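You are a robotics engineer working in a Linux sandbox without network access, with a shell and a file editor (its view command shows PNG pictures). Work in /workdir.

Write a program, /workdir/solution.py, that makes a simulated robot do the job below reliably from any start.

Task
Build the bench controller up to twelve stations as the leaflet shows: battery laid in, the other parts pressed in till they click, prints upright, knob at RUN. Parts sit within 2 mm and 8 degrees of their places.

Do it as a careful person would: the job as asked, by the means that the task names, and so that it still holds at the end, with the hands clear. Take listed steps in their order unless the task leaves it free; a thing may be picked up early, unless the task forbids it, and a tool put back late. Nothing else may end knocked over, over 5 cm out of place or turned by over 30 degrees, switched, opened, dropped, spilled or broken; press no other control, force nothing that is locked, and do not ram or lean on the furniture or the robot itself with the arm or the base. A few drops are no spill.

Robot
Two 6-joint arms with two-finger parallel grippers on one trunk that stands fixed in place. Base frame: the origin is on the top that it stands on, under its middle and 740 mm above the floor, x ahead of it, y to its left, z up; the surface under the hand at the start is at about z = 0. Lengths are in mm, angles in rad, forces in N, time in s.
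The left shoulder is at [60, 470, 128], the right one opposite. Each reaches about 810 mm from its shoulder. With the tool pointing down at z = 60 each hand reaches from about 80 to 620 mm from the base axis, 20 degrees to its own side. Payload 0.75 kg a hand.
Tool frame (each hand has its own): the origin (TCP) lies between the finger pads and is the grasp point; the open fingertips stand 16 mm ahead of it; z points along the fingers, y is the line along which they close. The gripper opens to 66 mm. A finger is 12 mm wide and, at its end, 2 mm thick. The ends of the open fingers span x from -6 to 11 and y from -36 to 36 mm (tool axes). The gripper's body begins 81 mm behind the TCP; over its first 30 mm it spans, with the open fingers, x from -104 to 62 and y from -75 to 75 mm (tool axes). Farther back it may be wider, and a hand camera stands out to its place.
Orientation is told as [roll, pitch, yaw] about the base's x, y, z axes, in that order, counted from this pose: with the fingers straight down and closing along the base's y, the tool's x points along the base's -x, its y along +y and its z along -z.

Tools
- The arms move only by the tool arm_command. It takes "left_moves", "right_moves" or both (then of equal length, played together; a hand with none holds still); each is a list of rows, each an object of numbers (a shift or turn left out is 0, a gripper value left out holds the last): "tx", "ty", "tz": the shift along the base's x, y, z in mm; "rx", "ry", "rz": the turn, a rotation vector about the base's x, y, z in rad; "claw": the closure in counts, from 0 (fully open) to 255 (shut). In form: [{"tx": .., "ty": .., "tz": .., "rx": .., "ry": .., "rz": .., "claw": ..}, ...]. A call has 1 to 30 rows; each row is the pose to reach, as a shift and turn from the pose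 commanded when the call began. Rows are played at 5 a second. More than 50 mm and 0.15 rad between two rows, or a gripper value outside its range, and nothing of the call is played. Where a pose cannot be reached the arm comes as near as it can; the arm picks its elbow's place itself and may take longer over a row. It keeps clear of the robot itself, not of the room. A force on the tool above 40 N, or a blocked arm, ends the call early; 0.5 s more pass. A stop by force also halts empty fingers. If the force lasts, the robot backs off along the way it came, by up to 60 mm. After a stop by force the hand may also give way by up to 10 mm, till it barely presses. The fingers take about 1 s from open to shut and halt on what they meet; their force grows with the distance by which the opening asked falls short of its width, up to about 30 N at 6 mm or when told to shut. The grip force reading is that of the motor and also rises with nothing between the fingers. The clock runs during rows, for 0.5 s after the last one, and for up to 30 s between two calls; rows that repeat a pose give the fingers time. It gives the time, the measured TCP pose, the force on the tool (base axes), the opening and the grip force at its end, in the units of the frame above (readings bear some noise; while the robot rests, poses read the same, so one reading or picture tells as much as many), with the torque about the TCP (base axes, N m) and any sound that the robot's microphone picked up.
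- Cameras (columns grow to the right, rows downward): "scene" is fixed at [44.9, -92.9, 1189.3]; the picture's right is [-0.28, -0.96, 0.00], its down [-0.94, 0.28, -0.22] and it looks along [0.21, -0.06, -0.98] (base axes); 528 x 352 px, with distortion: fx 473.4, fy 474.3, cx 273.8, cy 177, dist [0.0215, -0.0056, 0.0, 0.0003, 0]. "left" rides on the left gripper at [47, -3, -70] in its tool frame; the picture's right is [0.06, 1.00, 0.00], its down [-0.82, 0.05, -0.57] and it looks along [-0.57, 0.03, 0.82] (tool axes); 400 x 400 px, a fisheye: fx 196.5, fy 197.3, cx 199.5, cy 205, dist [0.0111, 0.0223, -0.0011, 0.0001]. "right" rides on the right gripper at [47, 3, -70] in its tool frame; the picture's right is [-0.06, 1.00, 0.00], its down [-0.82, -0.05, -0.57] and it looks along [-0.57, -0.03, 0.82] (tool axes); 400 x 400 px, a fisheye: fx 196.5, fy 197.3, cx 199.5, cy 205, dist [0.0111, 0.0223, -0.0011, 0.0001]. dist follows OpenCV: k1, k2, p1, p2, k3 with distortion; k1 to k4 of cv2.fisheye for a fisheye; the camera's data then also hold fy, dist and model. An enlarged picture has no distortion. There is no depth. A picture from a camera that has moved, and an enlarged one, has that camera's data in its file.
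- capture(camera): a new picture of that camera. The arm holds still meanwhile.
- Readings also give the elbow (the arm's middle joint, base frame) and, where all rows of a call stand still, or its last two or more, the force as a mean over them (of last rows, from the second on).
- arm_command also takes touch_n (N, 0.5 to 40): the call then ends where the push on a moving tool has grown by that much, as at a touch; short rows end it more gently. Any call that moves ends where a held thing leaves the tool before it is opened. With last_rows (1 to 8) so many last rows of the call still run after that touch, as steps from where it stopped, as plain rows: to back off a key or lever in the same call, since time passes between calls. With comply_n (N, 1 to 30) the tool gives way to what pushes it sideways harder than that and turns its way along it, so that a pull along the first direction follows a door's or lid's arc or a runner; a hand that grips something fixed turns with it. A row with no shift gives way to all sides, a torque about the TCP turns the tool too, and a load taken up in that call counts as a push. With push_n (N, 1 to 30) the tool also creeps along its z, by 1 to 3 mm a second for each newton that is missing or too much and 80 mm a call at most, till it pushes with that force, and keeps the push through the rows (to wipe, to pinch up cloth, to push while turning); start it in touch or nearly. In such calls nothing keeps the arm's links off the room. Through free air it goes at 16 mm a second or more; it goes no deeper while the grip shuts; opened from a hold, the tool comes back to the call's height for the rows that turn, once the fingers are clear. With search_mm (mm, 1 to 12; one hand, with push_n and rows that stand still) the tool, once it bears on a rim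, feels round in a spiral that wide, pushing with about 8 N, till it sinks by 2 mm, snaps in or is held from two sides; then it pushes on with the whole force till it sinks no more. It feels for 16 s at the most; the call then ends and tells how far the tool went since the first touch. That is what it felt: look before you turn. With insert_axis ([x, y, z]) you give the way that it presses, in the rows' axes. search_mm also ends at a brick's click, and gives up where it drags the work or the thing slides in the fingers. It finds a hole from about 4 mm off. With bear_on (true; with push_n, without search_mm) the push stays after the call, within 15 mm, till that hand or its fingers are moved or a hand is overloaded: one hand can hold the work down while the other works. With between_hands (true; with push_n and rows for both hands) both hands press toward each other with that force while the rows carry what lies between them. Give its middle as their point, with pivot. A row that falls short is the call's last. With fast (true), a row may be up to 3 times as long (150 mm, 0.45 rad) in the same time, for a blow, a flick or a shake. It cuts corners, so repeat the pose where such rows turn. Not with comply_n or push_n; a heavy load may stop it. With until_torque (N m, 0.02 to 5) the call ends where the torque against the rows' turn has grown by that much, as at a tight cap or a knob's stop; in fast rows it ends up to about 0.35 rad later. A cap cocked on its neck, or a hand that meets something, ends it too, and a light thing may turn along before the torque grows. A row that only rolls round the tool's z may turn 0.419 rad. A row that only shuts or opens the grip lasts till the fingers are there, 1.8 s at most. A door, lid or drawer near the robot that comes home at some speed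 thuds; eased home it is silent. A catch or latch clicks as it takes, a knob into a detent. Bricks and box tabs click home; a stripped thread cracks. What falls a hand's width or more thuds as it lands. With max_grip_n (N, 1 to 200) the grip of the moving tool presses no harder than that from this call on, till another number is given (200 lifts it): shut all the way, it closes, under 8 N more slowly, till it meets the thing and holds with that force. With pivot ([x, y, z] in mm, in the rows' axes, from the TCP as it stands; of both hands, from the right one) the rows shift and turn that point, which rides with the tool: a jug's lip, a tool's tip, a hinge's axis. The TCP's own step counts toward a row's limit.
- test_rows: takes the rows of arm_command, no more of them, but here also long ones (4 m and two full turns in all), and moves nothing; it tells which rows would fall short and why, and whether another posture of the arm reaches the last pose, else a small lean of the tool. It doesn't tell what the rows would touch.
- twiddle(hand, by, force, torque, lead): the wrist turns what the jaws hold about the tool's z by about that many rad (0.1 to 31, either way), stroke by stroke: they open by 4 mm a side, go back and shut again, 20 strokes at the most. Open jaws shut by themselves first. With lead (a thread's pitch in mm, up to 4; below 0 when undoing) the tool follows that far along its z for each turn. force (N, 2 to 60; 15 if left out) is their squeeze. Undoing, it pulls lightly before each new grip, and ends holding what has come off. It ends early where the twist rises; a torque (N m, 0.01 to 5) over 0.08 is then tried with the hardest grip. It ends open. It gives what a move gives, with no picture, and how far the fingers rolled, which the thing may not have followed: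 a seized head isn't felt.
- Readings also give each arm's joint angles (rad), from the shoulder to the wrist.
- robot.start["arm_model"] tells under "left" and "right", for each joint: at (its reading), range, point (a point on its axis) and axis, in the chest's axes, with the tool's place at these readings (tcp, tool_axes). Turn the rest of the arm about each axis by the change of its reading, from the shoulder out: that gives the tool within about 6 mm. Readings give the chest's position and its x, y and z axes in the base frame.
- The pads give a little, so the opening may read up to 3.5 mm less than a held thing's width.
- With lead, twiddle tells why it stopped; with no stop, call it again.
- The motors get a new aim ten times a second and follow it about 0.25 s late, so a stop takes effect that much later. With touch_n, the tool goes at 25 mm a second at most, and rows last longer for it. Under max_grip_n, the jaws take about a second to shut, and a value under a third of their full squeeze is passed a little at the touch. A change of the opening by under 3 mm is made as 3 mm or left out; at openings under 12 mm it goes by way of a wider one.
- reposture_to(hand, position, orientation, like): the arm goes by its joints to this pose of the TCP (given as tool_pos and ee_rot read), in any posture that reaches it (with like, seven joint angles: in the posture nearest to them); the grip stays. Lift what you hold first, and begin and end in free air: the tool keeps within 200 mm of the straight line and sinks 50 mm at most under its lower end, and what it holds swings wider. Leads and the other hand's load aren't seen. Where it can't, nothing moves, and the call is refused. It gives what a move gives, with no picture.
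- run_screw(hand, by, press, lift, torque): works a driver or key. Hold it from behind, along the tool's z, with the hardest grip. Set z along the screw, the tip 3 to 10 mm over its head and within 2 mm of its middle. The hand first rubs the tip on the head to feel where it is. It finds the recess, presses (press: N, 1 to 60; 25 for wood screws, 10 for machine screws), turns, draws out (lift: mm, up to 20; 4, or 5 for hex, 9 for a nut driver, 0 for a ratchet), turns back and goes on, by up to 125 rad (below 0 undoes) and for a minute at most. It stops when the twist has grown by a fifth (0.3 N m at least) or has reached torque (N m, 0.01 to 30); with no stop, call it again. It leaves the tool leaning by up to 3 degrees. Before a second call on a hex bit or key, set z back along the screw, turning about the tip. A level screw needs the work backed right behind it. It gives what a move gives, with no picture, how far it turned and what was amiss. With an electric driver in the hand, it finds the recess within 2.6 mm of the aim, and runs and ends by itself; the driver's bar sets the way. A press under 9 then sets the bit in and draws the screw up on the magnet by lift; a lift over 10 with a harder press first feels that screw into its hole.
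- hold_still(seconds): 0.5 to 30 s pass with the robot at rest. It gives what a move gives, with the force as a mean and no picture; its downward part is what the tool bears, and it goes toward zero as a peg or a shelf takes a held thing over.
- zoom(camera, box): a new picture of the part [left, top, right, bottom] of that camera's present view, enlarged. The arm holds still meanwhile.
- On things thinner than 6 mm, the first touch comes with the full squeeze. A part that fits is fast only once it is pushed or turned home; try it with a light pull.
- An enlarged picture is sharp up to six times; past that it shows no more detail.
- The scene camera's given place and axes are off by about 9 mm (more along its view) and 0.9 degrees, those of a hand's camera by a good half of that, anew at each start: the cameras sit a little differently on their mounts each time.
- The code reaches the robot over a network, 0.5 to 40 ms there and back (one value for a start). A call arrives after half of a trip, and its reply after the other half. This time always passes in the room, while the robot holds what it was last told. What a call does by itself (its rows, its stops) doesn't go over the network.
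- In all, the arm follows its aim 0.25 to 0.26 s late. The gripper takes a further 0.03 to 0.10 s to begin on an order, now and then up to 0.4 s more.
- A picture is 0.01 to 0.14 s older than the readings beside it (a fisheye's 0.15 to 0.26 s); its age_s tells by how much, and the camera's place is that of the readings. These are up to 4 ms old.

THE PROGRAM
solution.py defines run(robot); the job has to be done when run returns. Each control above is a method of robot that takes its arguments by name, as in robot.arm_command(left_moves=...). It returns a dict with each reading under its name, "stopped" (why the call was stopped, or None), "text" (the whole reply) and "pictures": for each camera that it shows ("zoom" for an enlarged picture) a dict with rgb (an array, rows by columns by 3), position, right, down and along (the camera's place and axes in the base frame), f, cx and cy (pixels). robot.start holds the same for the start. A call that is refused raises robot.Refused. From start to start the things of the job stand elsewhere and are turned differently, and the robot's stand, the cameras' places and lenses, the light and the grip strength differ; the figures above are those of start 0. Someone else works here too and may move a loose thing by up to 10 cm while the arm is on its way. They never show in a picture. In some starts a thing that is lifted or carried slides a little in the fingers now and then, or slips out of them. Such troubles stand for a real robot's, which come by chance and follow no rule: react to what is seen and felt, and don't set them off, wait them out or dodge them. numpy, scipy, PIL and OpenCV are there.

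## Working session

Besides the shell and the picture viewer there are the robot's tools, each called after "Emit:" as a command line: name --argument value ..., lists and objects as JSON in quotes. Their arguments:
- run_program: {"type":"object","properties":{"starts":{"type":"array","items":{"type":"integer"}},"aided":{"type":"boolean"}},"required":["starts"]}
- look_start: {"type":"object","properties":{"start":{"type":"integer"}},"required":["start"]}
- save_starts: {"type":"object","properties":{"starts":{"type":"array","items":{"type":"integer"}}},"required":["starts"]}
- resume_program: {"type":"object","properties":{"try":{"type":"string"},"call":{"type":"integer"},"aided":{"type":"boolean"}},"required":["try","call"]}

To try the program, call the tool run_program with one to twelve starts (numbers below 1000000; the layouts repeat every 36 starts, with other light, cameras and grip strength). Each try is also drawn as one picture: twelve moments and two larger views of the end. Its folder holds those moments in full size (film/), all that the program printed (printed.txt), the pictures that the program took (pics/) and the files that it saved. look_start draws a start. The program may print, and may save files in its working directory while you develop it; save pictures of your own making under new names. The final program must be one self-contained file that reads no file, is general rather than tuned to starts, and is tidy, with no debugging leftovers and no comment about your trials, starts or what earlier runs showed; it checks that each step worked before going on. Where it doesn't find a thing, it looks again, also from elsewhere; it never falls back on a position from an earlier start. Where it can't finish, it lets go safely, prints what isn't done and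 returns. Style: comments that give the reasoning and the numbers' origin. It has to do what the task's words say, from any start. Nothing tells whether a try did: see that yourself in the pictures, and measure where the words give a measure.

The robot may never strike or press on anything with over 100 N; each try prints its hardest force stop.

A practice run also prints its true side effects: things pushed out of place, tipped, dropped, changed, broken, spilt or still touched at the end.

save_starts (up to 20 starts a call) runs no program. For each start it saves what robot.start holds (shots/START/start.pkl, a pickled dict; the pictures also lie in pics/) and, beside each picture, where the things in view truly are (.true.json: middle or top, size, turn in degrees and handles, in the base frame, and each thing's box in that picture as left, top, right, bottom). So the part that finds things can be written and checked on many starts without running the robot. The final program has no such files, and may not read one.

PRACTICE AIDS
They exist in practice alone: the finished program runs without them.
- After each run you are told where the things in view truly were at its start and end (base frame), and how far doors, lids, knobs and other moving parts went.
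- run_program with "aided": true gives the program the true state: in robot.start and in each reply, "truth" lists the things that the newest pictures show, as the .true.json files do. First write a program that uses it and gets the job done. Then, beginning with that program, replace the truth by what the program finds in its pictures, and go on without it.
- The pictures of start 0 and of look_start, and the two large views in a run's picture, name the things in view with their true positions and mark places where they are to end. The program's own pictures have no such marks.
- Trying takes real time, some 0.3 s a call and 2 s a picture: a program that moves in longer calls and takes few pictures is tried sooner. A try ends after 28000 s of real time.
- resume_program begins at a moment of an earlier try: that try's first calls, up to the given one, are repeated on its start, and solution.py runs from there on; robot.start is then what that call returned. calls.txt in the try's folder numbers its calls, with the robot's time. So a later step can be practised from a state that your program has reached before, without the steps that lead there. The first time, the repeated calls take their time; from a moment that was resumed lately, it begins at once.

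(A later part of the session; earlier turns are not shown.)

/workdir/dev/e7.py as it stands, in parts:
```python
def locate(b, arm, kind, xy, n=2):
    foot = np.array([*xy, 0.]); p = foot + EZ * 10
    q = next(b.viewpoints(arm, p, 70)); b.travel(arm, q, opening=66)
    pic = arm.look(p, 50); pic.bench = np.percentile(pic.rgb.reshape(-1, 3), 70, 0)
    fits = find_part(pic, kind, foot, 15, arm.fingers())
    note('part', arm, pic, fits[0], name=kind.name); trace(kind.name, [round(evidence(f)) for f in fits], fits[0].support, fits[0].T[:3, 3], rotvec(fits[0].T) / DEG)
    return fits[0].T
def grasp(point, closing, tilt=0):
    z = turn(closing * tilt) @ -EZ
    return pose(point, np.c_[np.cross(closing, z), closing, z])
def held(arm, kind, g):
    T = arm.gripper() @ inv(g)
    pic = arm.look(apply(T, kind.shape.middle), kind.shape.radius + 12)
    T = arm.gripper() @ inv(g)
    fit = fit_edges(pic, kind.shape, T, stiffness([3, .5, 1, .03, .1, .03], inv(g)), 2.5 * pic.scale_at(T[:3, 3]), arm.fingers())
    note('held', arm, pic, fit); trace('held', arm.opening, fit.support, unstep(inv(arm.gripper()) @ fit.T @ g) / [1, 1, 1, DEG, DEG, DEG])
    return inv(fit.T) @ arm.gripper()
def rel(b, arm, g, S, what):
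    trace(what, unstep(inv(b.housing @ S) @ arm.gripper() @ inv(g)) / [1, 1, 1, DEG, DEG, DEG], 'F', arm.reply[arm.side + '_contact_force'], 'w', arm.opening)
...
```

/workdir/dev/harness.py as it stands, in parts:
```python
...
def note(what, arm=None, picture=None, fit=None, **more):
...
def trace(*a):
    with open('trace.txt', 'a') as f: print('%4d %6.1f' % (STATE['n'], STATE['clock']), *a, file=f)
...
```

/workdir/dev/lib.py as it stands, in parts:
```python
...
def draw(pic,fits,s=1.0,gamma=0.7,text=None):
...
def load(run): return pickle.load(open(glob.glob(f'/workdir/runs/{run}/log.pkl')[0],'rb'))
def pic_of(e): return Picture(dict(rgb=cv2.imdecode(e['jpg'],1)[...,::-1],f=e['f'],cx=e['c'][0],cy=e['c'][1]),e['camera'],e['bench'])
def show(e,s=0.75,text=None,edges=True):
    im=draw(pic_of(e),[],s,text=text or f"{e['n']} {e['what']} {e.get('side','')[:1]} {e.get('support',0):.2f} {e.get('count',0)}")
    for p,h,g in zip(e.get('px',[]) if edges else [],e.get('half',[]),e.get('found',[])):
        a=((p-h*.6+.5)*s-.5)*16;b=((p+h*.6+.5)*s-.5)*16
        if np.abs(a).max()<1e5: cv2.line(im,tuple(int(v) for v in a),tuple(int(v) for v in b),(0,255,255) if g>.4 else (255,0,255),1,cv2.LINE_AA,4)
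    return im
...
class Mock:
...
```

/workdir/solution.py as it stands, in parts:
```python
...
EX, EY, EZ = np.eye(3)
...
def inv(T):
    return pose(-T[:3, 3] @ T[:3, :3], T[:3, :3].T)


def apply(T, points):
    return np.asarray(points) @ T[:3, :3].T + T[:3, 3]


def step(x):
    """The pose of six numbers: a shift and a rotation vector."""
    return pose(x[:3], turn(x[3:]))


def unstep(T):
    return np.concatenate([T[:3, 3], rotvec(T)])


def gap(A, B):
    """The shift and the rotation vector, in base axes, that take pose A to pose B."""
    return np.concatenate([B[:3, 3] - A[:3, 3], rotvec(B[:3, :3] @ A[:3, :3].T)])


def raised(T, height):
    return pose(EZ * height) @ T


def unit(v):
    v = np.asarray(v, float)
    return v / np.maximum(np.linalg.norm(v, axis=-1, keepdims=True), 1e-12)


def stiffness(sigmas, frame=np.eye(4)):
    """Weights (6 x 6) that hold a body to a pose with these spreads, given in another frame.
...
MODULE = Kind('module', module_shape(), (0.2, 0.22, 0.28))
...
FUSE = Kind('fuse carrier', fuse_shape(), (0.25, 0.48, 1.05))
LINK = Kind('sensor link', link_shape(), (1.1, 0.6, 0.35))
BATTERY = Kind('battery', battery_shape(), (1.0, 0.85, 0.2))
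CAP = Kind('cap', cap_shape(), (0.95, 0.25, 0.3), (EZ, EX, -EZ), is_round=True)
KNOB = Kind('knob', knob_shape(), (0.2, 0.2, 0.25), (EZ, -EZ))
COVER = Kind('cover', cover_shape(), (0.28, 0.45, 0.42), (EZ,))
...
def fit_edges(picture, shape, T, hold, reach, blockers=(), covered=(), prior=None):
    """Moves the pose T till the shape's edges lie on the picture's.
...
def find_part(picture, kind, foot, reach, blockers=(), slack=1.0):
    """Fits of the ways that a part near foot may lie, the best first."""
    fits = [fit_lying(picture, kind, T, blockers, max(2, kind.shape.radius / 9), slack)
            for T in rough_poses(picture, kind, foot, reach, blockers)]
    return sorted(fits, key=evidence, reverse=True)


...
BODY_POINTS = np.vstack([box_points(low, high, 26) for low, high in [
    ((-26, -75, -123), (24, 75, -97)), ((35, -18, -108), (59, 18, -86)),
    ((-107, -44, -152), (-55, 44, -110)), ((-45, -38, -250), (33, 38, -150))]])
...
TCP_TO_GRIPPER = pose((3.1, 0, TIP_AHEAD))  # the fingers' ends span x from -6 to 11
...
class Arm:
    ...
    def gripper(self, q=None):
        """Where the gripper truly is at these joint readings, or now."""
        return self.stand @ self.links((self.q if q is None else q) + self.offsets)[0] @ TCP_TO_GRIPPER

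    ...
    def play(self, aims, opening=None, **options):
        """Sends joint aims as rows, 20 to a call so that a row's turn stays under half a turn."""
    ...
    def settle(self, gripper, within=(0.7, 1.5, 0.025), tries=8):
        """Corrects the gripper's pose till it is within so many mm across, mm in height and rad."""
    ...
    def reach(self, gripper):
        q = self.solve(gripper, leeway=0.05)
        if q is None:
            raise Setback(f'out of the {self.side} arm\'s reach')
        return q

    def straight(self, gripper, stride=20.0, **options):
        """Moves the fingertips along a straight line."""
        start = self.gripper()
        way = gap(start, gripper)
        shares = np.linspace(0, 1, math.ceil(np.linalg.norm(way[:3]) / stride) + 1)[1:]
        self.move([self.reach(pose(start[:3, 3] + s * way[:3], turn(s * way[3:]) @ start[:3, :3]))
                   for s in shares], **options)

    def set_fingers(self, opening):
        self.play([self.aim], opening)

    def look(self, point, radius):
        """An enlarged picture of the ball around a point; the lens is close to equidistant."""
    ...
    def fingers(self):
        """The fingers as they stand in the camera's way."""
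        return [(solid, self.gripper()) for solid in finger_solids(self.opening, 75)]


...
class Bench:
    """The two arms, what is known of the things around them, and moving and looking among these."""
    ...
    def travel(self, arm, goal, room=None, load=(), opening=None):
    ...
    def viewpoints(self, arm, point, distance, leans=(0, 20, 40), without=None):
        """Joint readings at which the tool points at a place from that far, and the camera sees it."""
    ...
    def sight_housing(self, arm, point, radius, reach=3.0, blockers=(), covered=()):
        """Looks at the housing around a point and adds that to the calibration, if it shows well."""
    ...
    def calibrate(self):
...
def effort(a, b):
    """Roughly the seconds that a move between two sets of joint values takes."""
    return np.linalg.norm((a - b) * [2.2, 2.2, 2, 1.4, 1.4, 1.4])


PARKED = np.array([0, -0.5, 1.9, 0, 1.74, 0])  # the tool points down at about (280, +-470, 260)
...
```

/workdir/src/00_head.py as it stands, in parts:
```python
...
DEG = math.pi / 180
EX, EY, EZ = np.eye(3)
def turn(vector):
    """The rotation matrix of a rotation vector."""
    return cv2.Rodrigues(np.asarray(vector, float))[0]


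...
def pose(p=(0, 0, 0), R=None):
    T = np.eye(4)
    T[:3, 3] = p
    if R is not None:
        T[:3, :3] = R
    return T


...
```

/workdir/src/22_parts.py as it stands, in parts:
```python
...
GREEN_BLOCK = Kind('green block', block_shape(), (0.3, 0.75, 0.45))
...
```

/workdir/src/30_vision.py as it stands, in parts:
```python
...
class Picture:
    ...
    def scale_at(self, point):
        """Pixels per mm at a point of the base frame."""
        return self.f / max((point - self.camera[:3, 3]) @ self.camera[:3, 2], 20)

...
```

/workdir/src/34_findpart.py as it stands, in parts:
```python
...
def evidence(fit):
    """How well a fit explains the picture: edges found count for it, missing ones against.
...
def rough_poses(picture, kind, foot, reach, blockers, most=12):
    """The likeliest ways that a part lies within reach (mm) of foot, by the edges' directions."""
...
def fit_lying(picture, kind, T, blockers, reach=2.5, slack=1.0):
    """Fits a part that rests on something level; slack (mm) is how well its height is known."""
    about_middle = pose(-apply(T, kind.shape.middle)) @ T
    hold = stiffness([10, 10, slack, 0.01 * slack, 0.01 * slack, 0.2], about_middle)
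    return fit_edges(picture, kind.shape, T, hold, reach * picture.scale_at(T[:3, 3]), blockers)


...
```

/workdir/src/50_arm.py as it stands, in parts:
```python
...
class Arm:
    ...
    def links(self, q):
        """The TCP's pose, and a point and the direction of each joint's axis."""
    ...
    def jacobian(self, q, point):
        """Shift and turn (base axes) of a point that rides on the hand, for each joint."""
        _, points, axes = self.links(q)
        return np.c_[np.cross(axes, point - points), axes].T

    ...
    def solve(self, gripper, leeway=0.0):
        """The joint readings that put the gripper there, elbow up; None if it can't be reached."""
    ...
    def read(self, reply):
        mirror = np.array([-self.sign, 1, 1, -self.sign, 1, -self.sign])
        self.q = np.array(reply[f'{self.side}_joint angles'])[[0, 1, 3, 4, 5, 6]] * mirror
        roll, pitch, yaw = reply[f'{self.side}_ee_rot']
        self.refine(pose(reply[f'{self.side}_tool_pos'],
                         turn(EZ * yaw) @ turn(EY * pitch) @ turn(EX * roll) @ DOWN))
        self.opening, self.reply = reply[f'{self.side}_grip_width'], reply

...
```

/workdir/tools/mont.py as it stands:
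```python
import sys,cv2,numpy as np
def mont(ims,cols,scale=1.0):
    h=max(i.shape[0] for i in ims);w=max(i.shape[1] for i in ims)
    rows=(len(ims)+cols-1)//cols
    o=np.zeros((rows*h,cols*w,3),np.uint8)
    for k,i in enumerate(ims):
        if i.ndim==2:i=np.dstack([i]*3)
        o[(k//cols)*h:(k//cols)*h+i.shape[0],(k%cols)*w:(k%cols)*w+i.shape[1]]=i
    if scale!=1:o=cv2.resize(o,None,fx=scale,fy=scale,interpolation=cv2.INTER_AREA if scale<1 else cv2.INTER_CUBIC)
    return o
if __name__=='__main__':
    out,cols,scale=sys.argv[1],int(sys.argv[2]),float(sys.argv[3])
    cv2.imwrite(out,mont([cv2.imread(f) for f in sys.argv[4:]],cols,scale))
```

Emit:
run_program --starts '[72]' --aided true

```text
start 72: the program ran to its end; ended at 166 s after 114 calls; force stops 4, the hardest at 58 N; side effects: none; picture: runs/012_start72/film.png
truly, at the start (base frame, mm): backup battery middle [522.0, -191.0, 9.0], turned -12.0 degrees; two-station module middle [182.0, 2.0, 11.0], turned 135.0 degrees; two-station module middle [306.0, 117.0, 11.0], turned 97.0 degrees; two-station module middle [570.0, 199.0, 11.0], turned -128.0 degrees; two-station module middle [371.0, 93.0, 11.0], turned -124.0 degrees; two-station module middle [429.0, 219.0, 11.0], turned -104.0 degrees; two-station module middle [519.0, 34.0, 11.0], turned -1.0 degrees; green terminal block middle [230.0, -494.0, 10.0], turned 84.0 degrees; green terminal block middle [184.0, -268.0, 10.0], turned 93.0 degrees; green terminal block middle [513.0, -273.0, 10.0], turned 52.0 degrees; green terminal block middle [586.0, -382.0, 10.0], turned 22.0 degrees; green terminal block middle [218.0, -355.0, 10.0], turned -134.0 degrees; green terminal block middle [187.0, -502.0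, 10.0], turned -5.0 degrees; white terminal block middle [358.0, -596.0, 10.0], turned -158.0 degrees; blue fuse carrier middle [584.0, 285.0, 8.0], turned -52.0 degrees; orange sensor link middle [244.0, 51.0, 9.0], turned -88.0 degrees
truly, at the end (base frame, mm): backup battery middle [522.0, -191.0, 9.0], turned -12.0 degrees; two-station module middle [182.0, 2.0, 11.0], turned 135.0 degrees; two-station module middle [306.0, 117.0, 11.0], turned 97.0 degrees; two-station module middle [570.0, 199.0, 11.0], turned -128.0 degrees; two-station module middle [371.0, 93.0, 11.0], turned -124.0 degrees; two-station module middle [429.0, 219.0, 11.0], turned -104.0 degrees; two-station module middle [519.0, 34.0, 11.0], turned -1.0 degrees; green terminal block middle [230.0, -494.0, 10.0], turned 84.0 degrees; green terminal block middle [275.0, -243.0, 71.0], turned -42.0 degrees; green terminal block middle [513.0, -273.0, 10.0], turned 52.0 degrees; green terminal block middle [586.0, -382.0, 10.0], turned 22.0 degrees; green terminal block middle [218.0, -355.0, 10.0], turned -134.0 degrees; green terminal block middle [187.0, -502.0, 10.0], turned -5.0 degrees; white terminal block middle [358.0, -596.0, 10.0], turned -158.0 degrees; blue fuse carrier middle [584.0, 285.0, 8.0], turned -52.0 degrees; orange sensor link middle [244.0, 51.0, 9.0], turned -88.0 degrees
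Traceback (most recent call last):
  File "solution.py", line 1091, in run
    try: main(Spy(robot))
         ~~~~^^^^^^^^^^^^
  File "solution.py", line 1156, in main
    job(b, R, GREEN_BLOCK, (513, -273), (0, 0, 9), EY, 16, (94, -83, 58), 'push')
    ~~~^^^^^^^^^^^^^^^^^^^^^^^^^^^^^^^^^^^^^^^^^^^^^^^^^^^^^^^^^^^^^^^^^^^^^^^^^^
  File "solution.py", line 1118, in job
    g = gs[0]
        ~~^^^
IndexError: list index out of range
```

```bash
cd /workdir && cut -c1-260 runs/012*/trace.txt | head -70; cat > dev/v.py <<'EOF'
exec(open('/workdir/dev/lib.py').read())
# usage: v.py run whats n0 n1 cols scale
a=sys.argv; L=load(a[1]); W=a[2].split(','); n0,n1=int(a[3]),int(a[4]); cols=int(a[5]); px=int(a[6])
ims=[]
for e in L:
    if 'jpg' in e and (W==['all'] or e['what'] in W) and n0<=e['n']<=n1:
        h=max(pic_of(e).size); ims.append(show(e,px/h,edges=len(a)<8))
print(len(ims)); cv2.imwrite('/workdir/tmp/m.png',mont(ims,cols))
EOF
python dev/v.py '012*' all 70 200 4 350
```

```text
  76  116.7 green block [25, 7, 5, 3, 3, 1, -2, -7, -11, -18, -21, -23] 0.7370351619199228 [ 185.5 -269.    -0.5] [-0.1 -0.1 93.6]
  79  124.1 pre [ 1.   0.1 -0.6]
  80  125.4 at [-0.3 -0.5 -0.5]
  80  125.4 at [-0.3 -0.5 -0.5]
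  81  126.3 shut 14.8 33.5
  83  127.3 held 14.8 0.658887523420932 [-1.2 -0.2  1.3 -0.5  0.4  0.4]
  86  129.7 held 14.8 0.7479432026693474 [-0.7 -0.2 -0.2 -0.  -1.2  0.5]
  88  136.3 over [ 0.5 -0.4 48.3 -0.2 -0.  -0.4] F [-3.7, -2.3, -1.7] w 14.8
  89  137.7 hover [-0.6  1.2 21.  -0.1  0.  -0.1] F [0.6, 0.8, 2.6] w 14.8
  92  138.7 held 14.8 0.7396632602173752 [-0.1 -0.1  0.7  0.   0.7  0.2]
  92  138.7 seen [-0.3  0.6 20.2 -0.2  0.8 -0.2] F [0.2, 0.4, 2.4] w 14.8
  93  139.8 near [-0.3 -0.1 10.7  0.   0.3  0.1] F [0.9, -0.1, 2.2] w 14.8
  93  139.8 near [-0.3 -0.1 10.7  0.   0.3  0.1] F [0.9, -0.1, 2.2] w 14.8
  94  141.4 in [-0.1  0.3  2.7  0.2 -0.1 -0.1] F [-1.6, -3.3, 10.1] w 14.8
  96  142.4 held 14.8 0.7576208026902401 [ 0.1  0.  -0.7  0.2 -1.2  0.1]
  96  142.4 in [ 0.8  0.7  1.1 -0.1 -1.5 -0.1] F [1.8, -0.6, 3.8] w 14.8
  97  143.3    > heard: snap
  97  143.3 press 0 [ 0.4  0.6 -0.2  0.1 -1.4 -0.1] F [-5.8, -6.7, 27.4] w 14.8
  98  144.4    > stops so far: 1, the hardest at 43 N stopped in row 2 (right hand): the force on the tool passed its limit at 43 N (the readings are from after the stop); the commanded pose is now the measured one
  98  144.4 press 1 [-0.2  0.5 -2.   0.4 -1.  -0.1] F [0.3, 0.7, 0.3] w 14.8
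  99  145.3    > stops so far: 1, the hardest at 43 N
  99  145.3 press 2 [-0.2  0.5 -1.9  0.4 -1.  -0.1] F [-6.8, -6.9, 22.9] w 14.8
 100  146.3    > stops so far: 2, the hardest at 44 N stopped in row 2 (right hand): the force on the tool passed its limit at 44 N (the readings are from after the stop); the commanded pose is now the measured one
 100  146.3 press 3 [-0.5  0.7 -3.   0.6 -0.7 -0. ] F [0.7, -1.2, 3.0] w 14.8
 101  147.3    > stops so far: 2, the hardest at 44 N
 101  147.3 press 4 [-0.5  0.6 -3.   0.7 -0.6 -0. ] F [-3.0, -3.5, 19.3] w 14.8
 102  148.4    > stops so far: 3, the hardest at 50 N stopped in row 2 (right hand): the force on the tool passed its limit at 50 N (the readings are from after the stop); the commanded pose is now the measured one
 102  148.4 press 5 [-0.5  0.8 -3.   1.  -0.5  0.1] F [1.0, 1.6, 4.1] w 14.8
 103  149.3    > stops so far: 3, the hardest at 50 N
 103  149.3 press 6 [-0.7  0.7 -2.9  1.2 -0.3  0.1] F [-9.7, -9.5, 25.5] w 14.8
 104  150.3    > stops so far: 4, the hardest at 58 N stopped in row 2 (right hand): the force on the tool passed its limit at 58 N (the readings are from after the stop); the commanded pose is now the measured one
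 104  150.3 press 7 [-0.6  0.8 -3.   1.2 -0.2  0.2] F [1.5, 1.8, 4.3] w 14.8
 105  150.3 held 14.8 0.6277263240789599 [ 0.1  0.2 -1.7 -0.9  4.2 -0.3]
 105  150.3 pressed [-0.9  0.9 -1.1  1.9  4.   0.6] F [1.5, 1.8, 4.3] w 14.8
 106  152.4    > heard: pop stops so far: 4, the hardest at 58 N
 106  152.4 relaxed [-0.3  0.  56.3  1.4  3.3  0. ] F [0.2, 0.9, -3.6] w 14.8
 107  153.3    > stops so far: 4, the hardest at 58 N
 107  153.3 open [-0.3  0.1 57.5  1.3  3.2  0. ] F [0.1, 1.8, -4.2] w 21.0
 108  155.6    > stops so far: 4, the hardest at 58 N
 109  156.7    > stops so far: 4, the hardest at 58 N
 110  156.7 done 0.42620410842477907 [ 0.   0.1  2.9 -0.8 -0.1 -0.1]
 111  161.4    > stops so far: 4, the hardest at 58 N
 112  165.4    > stops so far: 4, the hardest at 58 N
 113  166.4    > stops so far: 4, the hardest at 58 N
 114  166.4 green block [10, 8, 0, -3, -6, -8, -9, -13, -15, -20, -28, -33] 0.6101029475981563 [ 519.8 -263.6    8.8] [ 95.4  46.8 -96.8]
 114  166.4 Traceback (most recent call last):
  File "solution.py", line 1091, in run
    try: main(Spy(robot))
         ~~~~^^^^^^^^^^^^
  File "solution.py", line 1156, in main
    job(b, R, GREEN_BLOCK, (513, -273), (0, 0, 9), EY, 16, (94, -83, 58), 'push')
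    ~~~^^^^^^^^^^^^^^^^^^^^^^^^^^^^^^^^^^^^^^^^^^^^^^^^^^^^^^^^^^^^^^^^^^^^^^^^^^
  File "solution.py", line 1118, in job
    g = gs[0]
        ~~^^^
IndexError: list index out of range

 114  166.4 cpu 3.48574003
11
```

View /workdir/tmp/m.png

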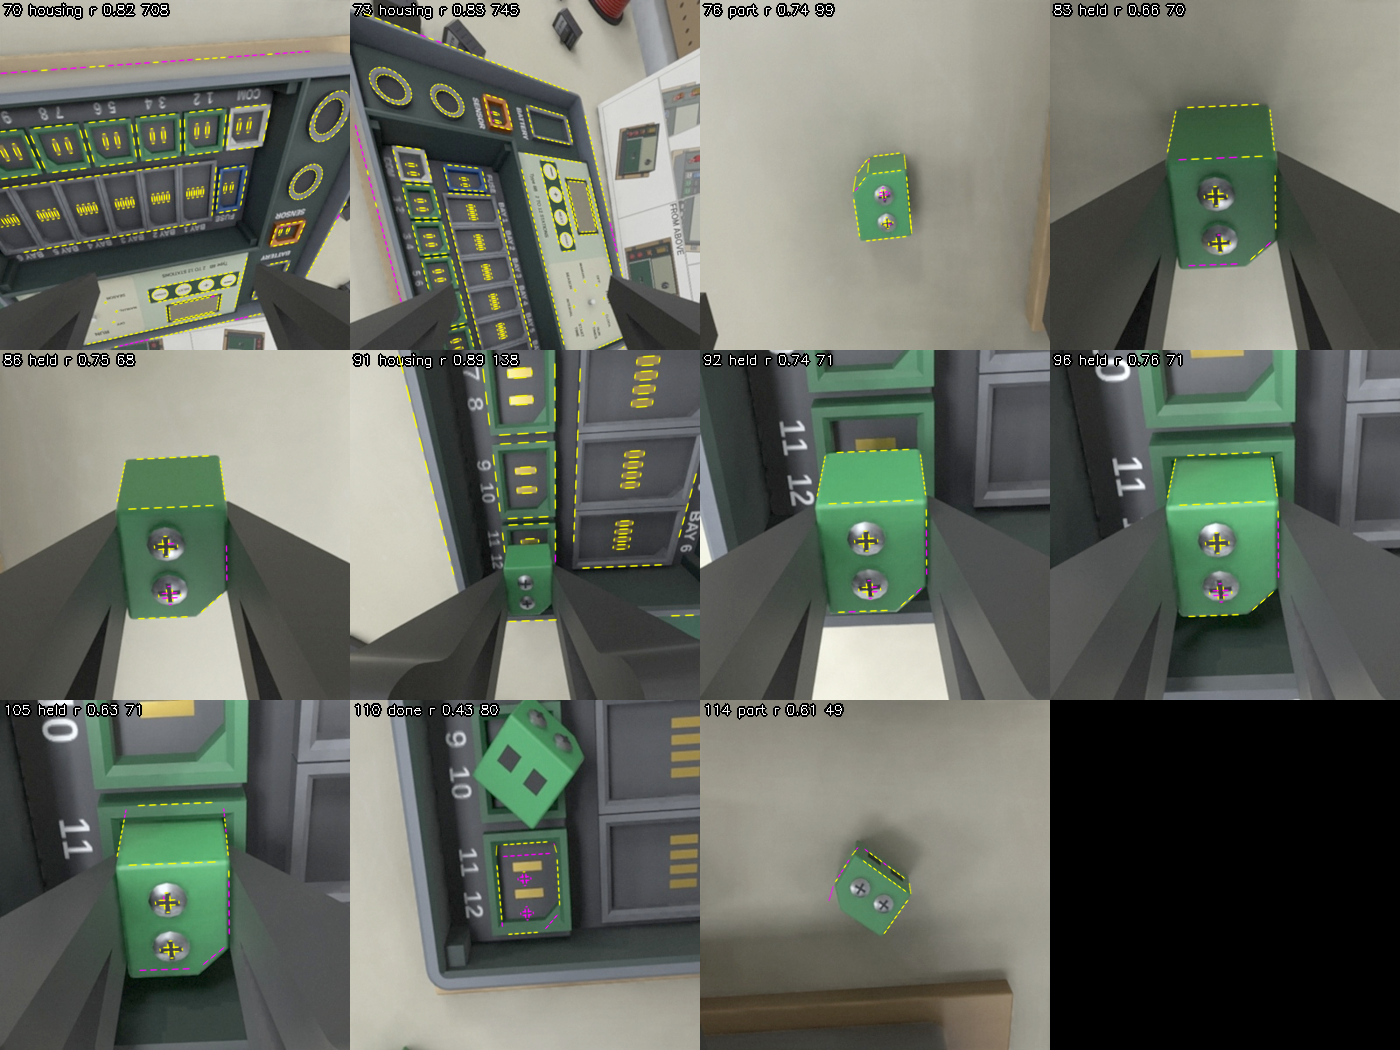

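```bash
cd /workdir
cat > dev/t.py <<'EOF'
exec(open('/workdir/dev/lib.py').read())
L=load('012*'); e=[e for e in L if e['what']=='part'][1]; p=pic_of(e); k=GREEN_BLOCK
print(p.size,p.f,p.scale_at(np.array([513,-273,10])),p.bench)
ims=[]
for T in rough_poses(p,k,np.array([513,-273,0.]),15,[]):
    f=fit_lying(p,k,T,[],2); print(T[:3,3],T[2,:3],evidence(f),f.support); ims.append(draw(p,f,1.5)[300:600,220:520])
T=pose((513,-273,0),turn(EZ*52*DEG))
for r,s in((2,1),(4,1),(4,3)):
    f=fit_lying(p,k,T,[],r,s);print(f.T[:3,3],evidence(f),f.support);ims.append(draw(p,f,1.5)[300:600,220:520])
cv2.imwrite('tmp/m.png',mont(ims,5))
EOF
python dev/t.py
```

```text
[400 400] 611.4 3.6817980822361847 [122. 120. 107.]
[ 514.55 -270.44    0.  ] [0. 0. 1.] 4.3508229781272005 0.5974816921109155
[ 508.4  -278.38   10.  ] [-1.  0.  0.] -11.880310769064858 0.4352569399350655
[ 514.51 -271.11   19.  ] [ 0.  0. -1.] -5.834933011884756 0.4733146097550676
[ 519.92 -263.78   10.  ] [1. 0. 0.] -16.977146518401348 0.3698979112728046
[ 508.4  -278.38   10.  ] [1. 0. 0.] -11.119984864696587 0.3944860522219398
[ 514.51 -271.11   19.  ] [ 0.  0. -1.] -4.882847301935264 0.4529797447823385
[ 520.61 -263.83   10.  ] [-1.  0.  0.] 8.65613894044498 0.5978975885026494
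[ 505.73 -276.86    8.  ] [0. 1. 0.] -2.47312473310689 0.45665423983084175
[ 521.9  -265.24    8.  ] [0. 1. 0.] -19.61741990535995 0.2838251333794758
[ 522.43 -277.92    8.  ] [ 0. -1.  0.] -31.600548332683616 0.2643302525595674
[ 505.25 -263.53    8.  ] [ 0. -1.  0.] -27.91544031704869 0.3675000756669119
[ 514.51 -271.11    0.  ] [0. 0. 1.] -17.370339284545125 0.3486225378804293
[ 514.15 -270.95   -2.51] -1.4738816675968378 0.5194702596361551
[ 514.79 -270.73   -0.72] 4.301312121197442 0.5973259831342229
[ 512.85 -271.19   -7.08] 1.3457053062103526 0.5661371448042184
```

View /workdir/tmp/m.png

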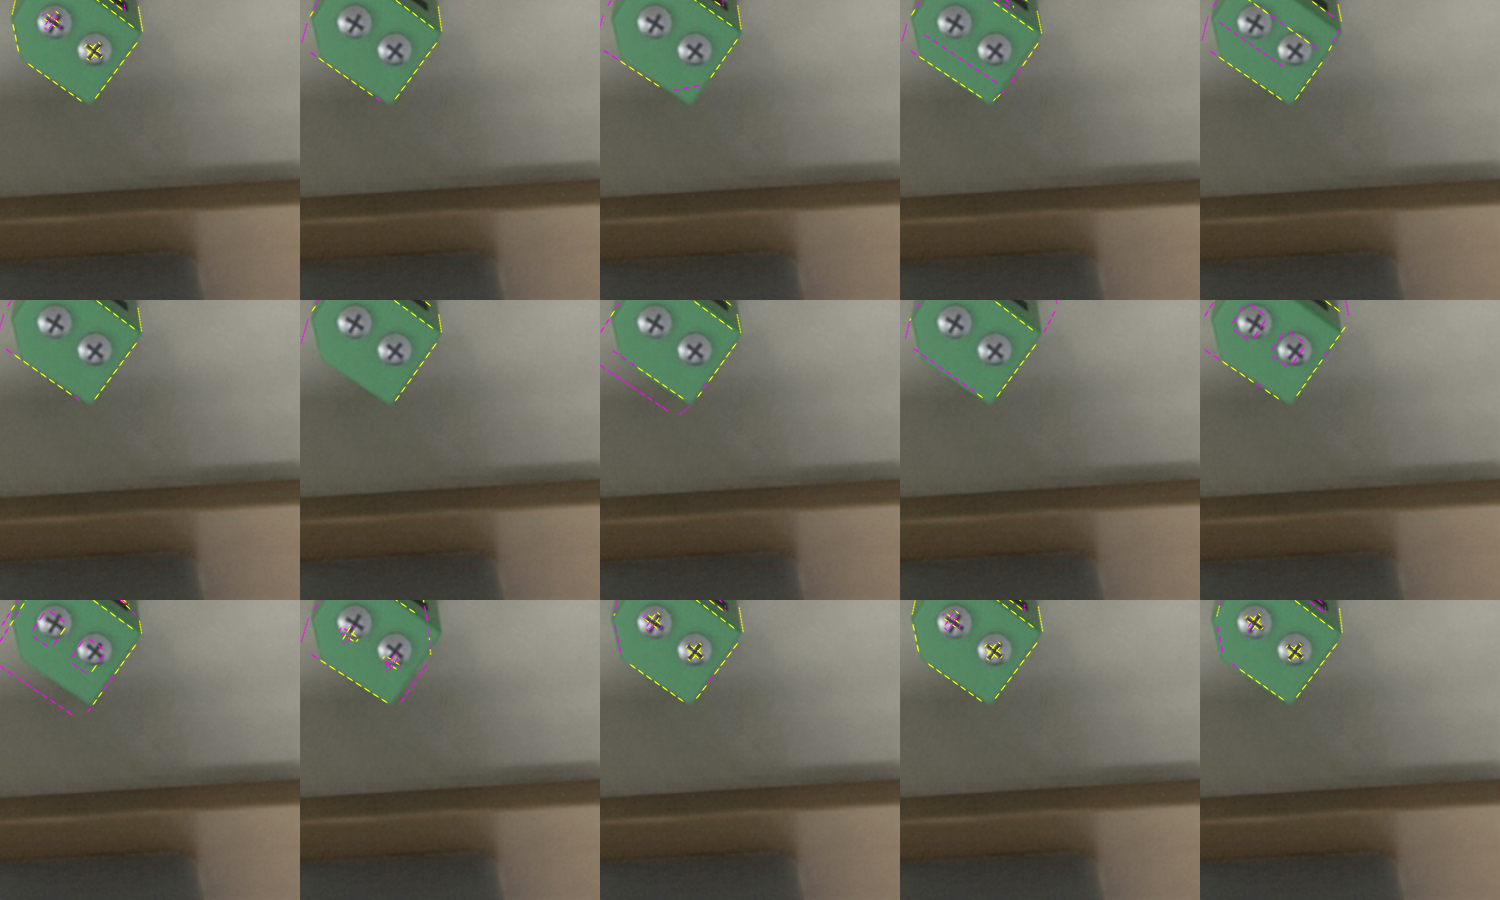

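```bash
cd /workdir && cat > dev/t.py <<'EOF'
exec(open('/workdir/dev/lib.py').read())
np.set_printoptions(precision=2,suppress=True,linewidth=200)
L=load('012*'); a=Arm(Mock(),'right'); prev=None
for e in L:
    if e['what']=='call' and e['n'] in (95,97,98,99,100,101,102,103):
        r=e['r'];a.read(r);T=a.links(a.q)[0];J=a.jacobian(a.q,T[:3,3]);w=np.r_[r['right_contact_force'],np.array(r['right_ft_torque'])*1e3]
        tau=-J.T@w/1e3
        if e['n']%2 and prev is not None:
            da=np.linalg.solve(J,[0,0,-8,0,0,0]); d=(da-(a.q-prev[0]))
            print(e['n'],'daim',da*1e3,'defl',d*1e3,'dtau',tau-prev[1],'K',(tau-prev[1])/d)
        prev=a.q.copy(),tau
print([e for e in L if e['what']=='call' and e['n']==97][0]['r'])
EOF
python dev/t.py
```

```text
97 daim [  0.    14.2   14.82   0.68 -29.    -1.47] defl [  0.86  14.38   9.     1.18 -19.81  -0.49] dtau [-0.11  6.13  2.44 -0.14 -2.26 -0.03] K [-132.34  426.31  270.67 -119.09  114.22   54.67]
99 daim [  0.    14.43  14.71   0.74 -29.11  -1.56] defl [  0.03  14.64  14.86   0.7  -29.43  -2.51] dtau [ 0.34  5.39  1.56  0.07 -2.74 -0.08] K [10110.51   368.15   104.97   104.16    93.21    32.84]
101 daim [ -0.    14.59  14.66   0.8  -29.22  -1.65] defl [  0.32  16.12  12.98  -0.14 -27.02  -0.76] dtau [-0.23  3.79  2.   -0.29 -1.57 -0.  ] K [-715.99  235.37  154.23 2097.09   58.12    5.84]
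103 daim [  0.    14.66  14.7    0.8  -29.33  -1.61] defl [ -0.42  16.47  12.73   0.59 -26.34  -1.84] dtau [ 0.35  5.11 -0.15  0.12 -3.36 -0.02] K [-832.39  310.01  -12.13  198.98  127.43   10.31]
{'stopped': None, 'text': "clock: 143.3\nleft_tool_pos: [263.5, 471.0, 282.8]\nleft_ee_rot: [0.01, 0.003, 0.007]\nleft_contact_force: [3.2, 0.8, 3.8]\nleft_ft_torque: [-0.05, -0.08, 0.04]\nleft_grip_width: 66.1\nleft_gripper_force: 0.1\nleft_joint angles: [0.005, -0.492, 0.0, 1.857, -0.01, 1.782, 0.009]\nleft_elbow: [-29.8, 470.0, 420.0]\nright_tool_pos: [272.4, -282.0, 83.9]\nright_ee_rot: [-0.056, 0.002, -1.627]\nright_contact_force: [-5.8, -6.7, 27.4]\nright_ft_torque: [-0.21, 0.29, 0.0]\nright_grip_width: 14.8\nright_gripper_force: 32.9\nright_joint angles: [0.696, -0.094, 0.0, 2.185, 0.045, 1.089, 2.3]\nright_elbow: [84.1, -450.1, 432.0]\nright joints allow a turn about the tool's z of: [0.698, -5.236]\nchest position: [-0.1, -0.1, 128.1]\nchest axes: [[1.0, 0.0, 0.0002], [0.0, 1.0, -0.0002], [-0.0002, 0.0002, 1.0]]\nheard: snap", 'clock': 143.3, 'left_tool_pos': [263.5, 471.0, 282.8], 'left_ee_rot': [0.01, 0.003, 0.007], 'left_contact_force': [3.2, 0.8, 3.8], 'left_ft_torque': [-0.05, -0.08, 0.04], 'left_grip_width': 66.1, 'left_gripper_force': 0.1, 'left_joint angles': [0.005, -0.492, 0.0, 1.857, -0.01, 1.782, 0.009], 'left_elbow': [-29.8, 470.0, 420.0], 'right_tool_pos': [272.4, -282.0, 83.9], 'right_ee_rot': [-0.056, 0.002, -1.627], 'right_contact_force': [-5.8, -6.7, 27.4], 'right_ft_torque': [-0.21, 0.29, 0.0], 'right_grip_width': 14.8, 'right_gripper_force': 32.9, 'right_joint angles': [0.696, -0.094, 0.0, 2.185, 0.045, 1.089, 2.3], 'right_elbow': [84.1, -450.1, 432.0], "right joints allow a turn about the tool's z of": [0.698, -5.236], 'chest position': [-0.1, -0.1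, 128.1], 'chest axes': [[1.0, 0.0, 0.0002], [0.0, 1.0, -0.0002], [-0.0002, 0.0002, 1.0]], 'heard': 'snap'}
```

```bash
cd /workdir && python - <<'EOF'
s=open('dev/e7.py').read()
s=s[:s.index('def job')].replace("fits = find_part(pic, kind, foot, 15, arm.fingers())","fits = [f for f in find_part(pic, kind, foot, 15, arm.fingers()) if (f.T[2, 2] > .9 if n else abs(f.T[2, 0]) > .9)]").replace("70)); b.travel","70 if kind is not COVER else 180)); b.travel").replace("arm.look(p, 50)","arm.look(p, kind.shape.radius + 30)")
s+='''
K = np.array([43, 265, 227, 78, 50, 10.4]) * 1e3
def pick(b, arm, kind, T, g, width):
    b.travel(arm, arm.reach(raised(T @ g, 45)), opening=min(width + 16, 66))
    arm.straight(raised(T @ g, 18), stride=10); trace('pre', gap(arm.gripper(), raised(T @ g, 18))[:3])
    pic = arm.look(apply(T, kind.shape.middle), kind.shape.radius + 15); fit = fit_lying(pic, kind, T, arm.fingers()); note('pre', arm, pic, fit); trace('prefit', fit.support, gap(T, fit.T) / [1, 1, 1, DEG, DEG, DEG])
    arm.straight(T @ g, stride=6); trace('at', gap(arm.gripper(), T @ g)[:3])
    arm.settle(T @ g, (1.5, 1.5, .03), 3)
    g = g @ step(unstep(inv(T @ g) @ arm.gripper()) * [1, 0, 1, 0, 1, 0])
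    arm.set_fingers(0); trace('shut', arm.opening, arm.reply[arm.side + '_gripper_force'])
    arm.straight(raised(arm.gripper(), 50)); return held(arm, kind, g)
def tumble(b, arm, kind, xy, gp, width, to):
    T = locate(b, arm, kind, xy, 0); opts = []
    for s in (1, -1):
        for t in (38, 52):
            z = -(T[2, :3].round() * math.sin(t * DEG) + EZ * math.cos(t * DEG)); g = pose(gp, np.c_[np.cross(s * EY, z), s * EY, z])
            for yaw in range(0, 360, 15):
                P = pose((*to, 0), turn(EZ * yaw * DEG)); qs = [arm.solve(raised(X @ g, h)) for X in (T, P) for h in (0, 50)]
                if all(q is not None for q in qs):
                    low = min(apply(X @ g, BODY_POINTS)[:, 2].min() for X in (T, P))
                    if low > 8: opts.append((effort(qs[0], qs[2]) + effort(qs[2], PARKED), s, t, yaw, low, g, P))
    _, s, t, yaw, low, g, P = min(opts, key=lambda o: o[0]); trace('tumble', len(opts), s, t, yaw, low)
    g = pick(b, arm, kind, T, g, width)
    b.travel(arm, arm.reach(raised(P @ g, 45)), load=[apply(inv(g), kind.shape.corners)])
    arm.straight(raised(P @ g, 14), stride=10); g = held(arm, kind, g)
    arm.straight(P @ g, stride=4); trace('put', gap(arm.gripper(), P @ g)[:3])
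    arm.set_fingers(width + 12); arm.straight(raised(arm.gripper(), 45), stride=10)
def job(b, arm, kind, xy, gp, axis, width, S, tilts=(0, 10, -10, 20, -20, 30, -30)):
    T = locate(b, arm, kind, xy); S = pose(S)
    gs = [grasp(gp, s * axis, t * DEG) for t in tilts for s in (1, -1)]
    g = [g for g in gs if all(arm.solve(raised(X @ g, h)) is not None for X in (T, b.housing @ S) for h in (0, 50))][0]
    trace('grasp', g[:3, 0], g[:3, 2])
    g = pick(b, arm, kind, T, g, width)
    load = [apply(inv(g), kind.shape.corners)]
    b.travel(arm, arm.reach(raised(b.housing @ S @ g, 50)), load=load); rel(b, arm, g, S, 'over')
    arm.straight(raised(b.housing @ S @ g, 20), stride=10); rel(b, arm, g, S, 'hover')
    bl = [(s, arm.gripper() @ inv(g)) for s in kind.shape.solids]
    b.sight_housing(arm, apply(b.housing, S[:3, 3]), 90, blockers=bl); g = held(arm, kind, g); rel(b, arm, g, S, 'seen')
    arm.straight(raised(b.housing @ S @ g, 11), stride=5); rel(b, arm, g, S, 'near')
    arm.settle(raised(b.housing @ S @ g, 11), (.8, 3, .03)); rel(b, arm, g, S, 'near')
    arm.straight(raised(b.housing @ S @ g, 0), stride=3, trust=0); rel(b, arm, g, S, 'in'); held(arm, kind, g)
    aim = arm.aim; per = -arm.jacobian(arm.q, apply(inv(arm.stand) @ arm.links(arm.q)[0] @ TCP_TO_GRIPPER, (0, 0, 0)))[2] / K
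    for f in (6, 12, 18, 24, 30, 36) if kind is not BATTERY else (4,):
        if 'snap' in arm.reply['text']: break
        arm.play([aim + per * f]); rel(b, arm, g, S, 'press %d' % f)
    arm.play([aim]); rel(b, arm, g, S, 'relaxed'); g = held(arm, kind, g); rel(b, arm, g, S, 'relaxed')
    arm.set_fingers(width + 5); rel(b, arm, g, S, 'open')
    arm.straight(raised(arm.gripper(), 45), stride=8)
    pic = arm.look(apply(b.housing @ S, kind.shape.middle), kind.shape.radius + 30)
    fit = fit_edges(pic, kind.shape, b.housing @ S, stiffness([.4, .4, 3, .02, .02, .02]), 8, arm.fingers()); note('done', arm, pic, fit)
    trace('done', fit.support, unstep(inv(b.housing @ S) @ fit.T) / [1, 1, 1, DEG, DEG, DEG])
    p = apply(b.housing @ S, kind.shape.middle); seen = []
    opts = list(b.viewpoints(arm, p, 70 if kind is not COVER else 150, (20, 40))); eye = lambda q: unit((arm.gripper(q) @ arm.mount)[:3, 3] - p)
    for k in range(3 if kind in (CAP, KNOB, COVER, BATTERY) else 0):
        q = max(opts, key=lambda q: min([np.linalg.norm(eye(q) - s) for s in seen], default=0) - 0.04 * effort(arm.q, q)); seen.append(eye(q))
        b.travel(arm, q); b.sight_housing(arm, p, 110); note('seated', arm, arm.look(p, kind.shape.radius + 20), name=kind.name, S=S)
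def main(robot):
    b = Bench(robot); b.calibrate(); L, R = b.arms
    import os; k = int(os.getcwd().split('start')[-1]) // 36 % 3
    todo = [[(job, b, R, GREEN_BLOCK, (513, -273), (0, 0, 9), EY, 16, (94, -83, 58)),
    (job, b, R, KNOB, (325, -500), (0, 0, 11), EX, 10, (88, 58, 79)),
    (job, b, R, COVER, (432, -450), (0, 0, 6), EY, 12, (34, -52.3, 80))],
    [(job, b, L, LINK, (244, 51), (0, 0, 9), EY, 16, (-110, 3, 68)),
    (job, b, L, CAP, (158, 250), (0, 0, 8), EY, 24, (-110, -86, 68)),
    (job, b, R, BATTERY, (522, -191), (0, 0, 9), EX, 26, (-110, 66.5, 68))],
    [(tumble, b, L, MODULE, (429, 219), (0, 0, 11), 44, (150, 130)),
    (job, b, L, MODULE, (150, 130), (0, -2.7, 24.5), EY, 6, (-26, -36, 46)),
    (tumble, b, L, FUSE, (584, 285), (0, 0, 10), 30, (200, 150)),
    (job, b, L, FUSE, (200, 150), (0, 0, 10), EY, 30, (-56, -36, 46))]][k]
    for f, *a in todo:
        try: f(*a)
        except Exception: trace(traceback.format_exc()[-300:])
'''
open('dev/e8.py','w').write(s)
EOF
cat src/*.py dev/harness.py dev/e8.py > solution.py
```

```text
(no output)
```

Emit:
run_program --starts '[72,108,144]'

```text
start 72: the program ran to its end; ended at 156 s after 110 calls; force stops 1, the hardest at 40 N; side effects: none; picture: runs/013_start72/film.png
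truly, at the start (base frame, mm): backup battery middle [522.0, -191.0, 9.0], turned -12.0 degrees; two-station module middle [182.0, 2.0, 11.0], turned 135.0 degrees; two-station module middle [306.0, 117.0, 11.0], turned 97.0 degrees; two-station module middle [570.0, 199.0, 11.0], turned -128.0 degrees; two-station module middle [371.0, 93.0, 11.0], turned -124.0 degrees; two-station module middle [429.0, 219.0, 11.0], turned -104.0 degrees; two-station module middle [519.0, 34.0, 11.0], turned -1.0 degrees; green terminal block middle [230.0, -494.0, 10.0], turned 84.0 degrees; green terminal block middle [184.0, -268.0, 10.0], turned 93.0 degrees; green terminal block middle [513.0, -273.0, 10.0], turned 52.0 degrees; green terminal block middle [586.0, -382.0, 10.0], turned 22.0 degrees; green terminal block middle [218.0, -355.0, 10.0], turned -134.0 degrees; green terminal block middle [187.0, -502.0, 10.0], turned -5.0 degrees; white terminal block middle [358.0, -596.0, 10.0], turned -158.0 degrees; blue fuse carrier middle [584.0, 285.0, 8.0], turned -52.0 degrees; orange sensor link middle [244.0, 51.0, 9.0], turned -88.0 degrees
truly, at the end (base frame, mm): backup battery middle [522.0, -191.0, 9.0], turned -12.0 degrees; two-station module middle [182.0, 2.0, 11.0], turned 135.0 degrees; two-station module middle [306.0, 117.0, 11.0], turned 97.0 degrees; two-station module middle [570.0, 199.0, 11.0], turned -128.0 degrees; two-station module middle [371.0, 93.0, 11.0], turned -124.0 degrees; two-station module middle [497.0, 203.0, 11.0], turned -101.0 degrees; two-station module middle [519.0, 34.0, 11.0], turned -1.0 degrees; green terminal block middle [230.0, -494.0, 10.0], turned 84.0 degrees; green terminal block middle [184.0, -268.0, 10.0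], turned 93.0 degrees; green terminal block middle [513.0, -273.0, 10.0], turned 52.0 degrees; green terminal block middle [586.0, -382.0, 10.0], turned 22.0 degrees; green terminal block middle [218.0, -355.0, 10.0], turned -134.0 degrees; green terminal block middle [187.0, -502.0, 10.0], turned -5.0 degrees; white terminal block middle [358.0, -596.0, 10.0], turned -158.0 degrees; blue fuse carrier middle [584.0, 285.0, 8.0], turned -52.0 degrees; orange sensor link middle [244.0, 51.0, 9.0], turned -88.0 degrees

start 108: the program ran to its end; ended at 234 s after 178 calls; force stops 0; side effects: none; picture: runs/013_start108/film.png
truly, at the start (base frame, mm): backup battery middle [522.0, -191.0, 9.0], turned -12.0 degrees; two-station module middle [182.0, 2.0, 11.0], turned 135.0 degrees; two-station module middle [306.0, 117.0, 11.0], turned 97.0 degrees; two-station module middle [570.0, 199.0, 11.0], turned -128.0 degrees; two-station module middle [371.0, 93.0, 11.0], turned -124.0 degrees; two-station module middle [429.0, 219.0, 11.0], turned -104.0 degrees; two-station module middle [519.0, 34.0, 11.0], turned -1.0 degrees; green terminal block middle [230.0, -494.0, 10.0], turned 84.0 degrees; green terminal block middle [184.0, -268.0, 10.0], turned 93.0 degrees; green terminal block middle [513.0, -273.0, 10.0], turned 52.0 degrees; green terminal block middle [586.0, -382.0, 10.0], turned 22.0 degrees; green terminal block middle [218.0, -355.0, 10.0], turned -134.0 degrees; green terminal block middle [187.0, -502.0, 10.0], turned -5.0 degrees; white terminal block middle [359.0, -596.0, 10.0], turned -158.0 degrees; blue fuse carrier middle [584.0, 285.0, 8.0], turned -52.0 degrees; orange sensor link middle [244.0, 51.0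, 9.0], turned -88.0 degrees
truly, at the end (base frame, mm): backup battery middle [522.0, -191.0, 9.0], turned -12.0 degrees; two-station module middle [182.0, 2.0, 11.0], turned 135.0 degrees; two-station module middle [306.0, 117.0, 11.0], turned 97.0 degrees; two-station module middle [570.0, 199.0, 11.0], turned -128.0 degrees; two-station module middle [371.0, 93.0, 11.0], turned -124.0 degrees; two-station module middle [429.0, 219.0, 11.0], turned -104.0 degrees; two-station module middle [519.0, 34.0, 11.0], turned -1.0 degrees; green terminal block middle [230.0, -494.0, 10.0], turned 84.0 degrees; green terminal block middle [184.0, -268.0, 10.0], turned 93.0 degrees; green terminal block middle [513.0, -273.0, 10.0], turned 52.0 degrees; green terminal block middle [586.0, -382.0, 10.0], turned 22.0 degrees; green terminal block middle [218.0, -355.0, 10.0], turned -134.0 degrees; green terminal block middle [187.0, -502.0, 10.0], turned -5.0 degrees; white terminal block middle [359.0, -596.0, 10.0], turned -158.0 degrees; blue fuse carrier middle [584.0, 285.0, 8.0], turned -52.0 degrees; orange sensor link middle [244.0, 51.0, 9.0], turned -88.0 degrees

start 144: the program ran to its end; ended at 182 s after 143 calls; force stops 1, the hardest at 41 N; side effects: none; picture: runs/013_start144/film.png
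truly, at the start (base frame, mm): backup battery middle [522.0, -191.0, 9.0], turned -12.0 degrees; two-station module middle [182.0, 2.0, 11.0], turned 135.0 degrees; two-station module middle [306.0, 117.0, 11.0], turned 97.0 degrees; two-station module middle [570.0, 199.0, 11.0], turned -128.0 degrees; two-station module middle [371.0, 93.0, 11.0], turned -124.0 degrees; two-station module middle [429.0, 219.0, 11.0], turned -104.0 degrees; two-station module middle [519.0, 34.0, 11.0], turned -1.0 degrees; green terminal block middle [230.0, -494.0, 10.0], turned 84.0 degrees; green terminal block middle [184.0, -268.0, 10.0], turned 93.0 degrees; green terminal block middle [586.0, -382.0, 10.0], turned 22.0 degrees; green terminal block middle [218.0, -355.0, 10.0], turned -134.0 degrees; green terminal block middle [187.0, -502.0, 10.0], turned -5.0 degrees; white terminal block middle [359.0, -596.0, 10.0], turned -158.0 degrees; blue fuse carrier middle [584.0, 285.0, 8.0], turned -52.0 degrees; orange sensor link middle [244.0, 51.0, 9.0], turned -88.0 degrees; red blanking cap middle [158.0, 250.0, 9.0], turned -47.0 degrees
truly, at the end (base frame, mm): backup battery middle [522.0, -191.0, 9.0], turned -12.0 degrees; two-station module middle [182.0, 2.0, 11.0], turned 135.0 degrees; two-station module middle [306.0, 117.0, 11.0], turned 97.0 degrees; two-station module middle [570.0, 199.0, 11.0], turned -128.0 degrees; two-station module middle [371.0, 93.0, 11.0], turned -124.0 degrees; two-station module middle [429.0, 219.0, 11.0], turned -104.0 degrees; two-station module middle [519.0, 34.0, 11.0], turned -1.0 degrees; green terminal block middle [230.0, -494.0, 10.0], turned 84.0 degrees; green terminal block middle [184.0, -268.0, 10.0],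 turned 93.0 degrees; green terminal block middle [586.0, -382.0, 10.0], turned 22.0 degrees; green terminal block middle [218.0, -355.0, 10.0], turned -134.0 degrees; green terminal block middle [187.0, -502.0, 10.0], turned -5.0 degrees; white terminal block middle [359.0, -596.0, 10.0], turned -158.0 degrees; blue fuse carrier middle [584.0, 285.0, 8.0], turned -52.0 degrees; orange sensor link middle [358.0, -40.0, 77.0], turned -90.0 degrees; red blanking cap middle [269.0, -40.0, 77.0], turned -146.0 degrees
```

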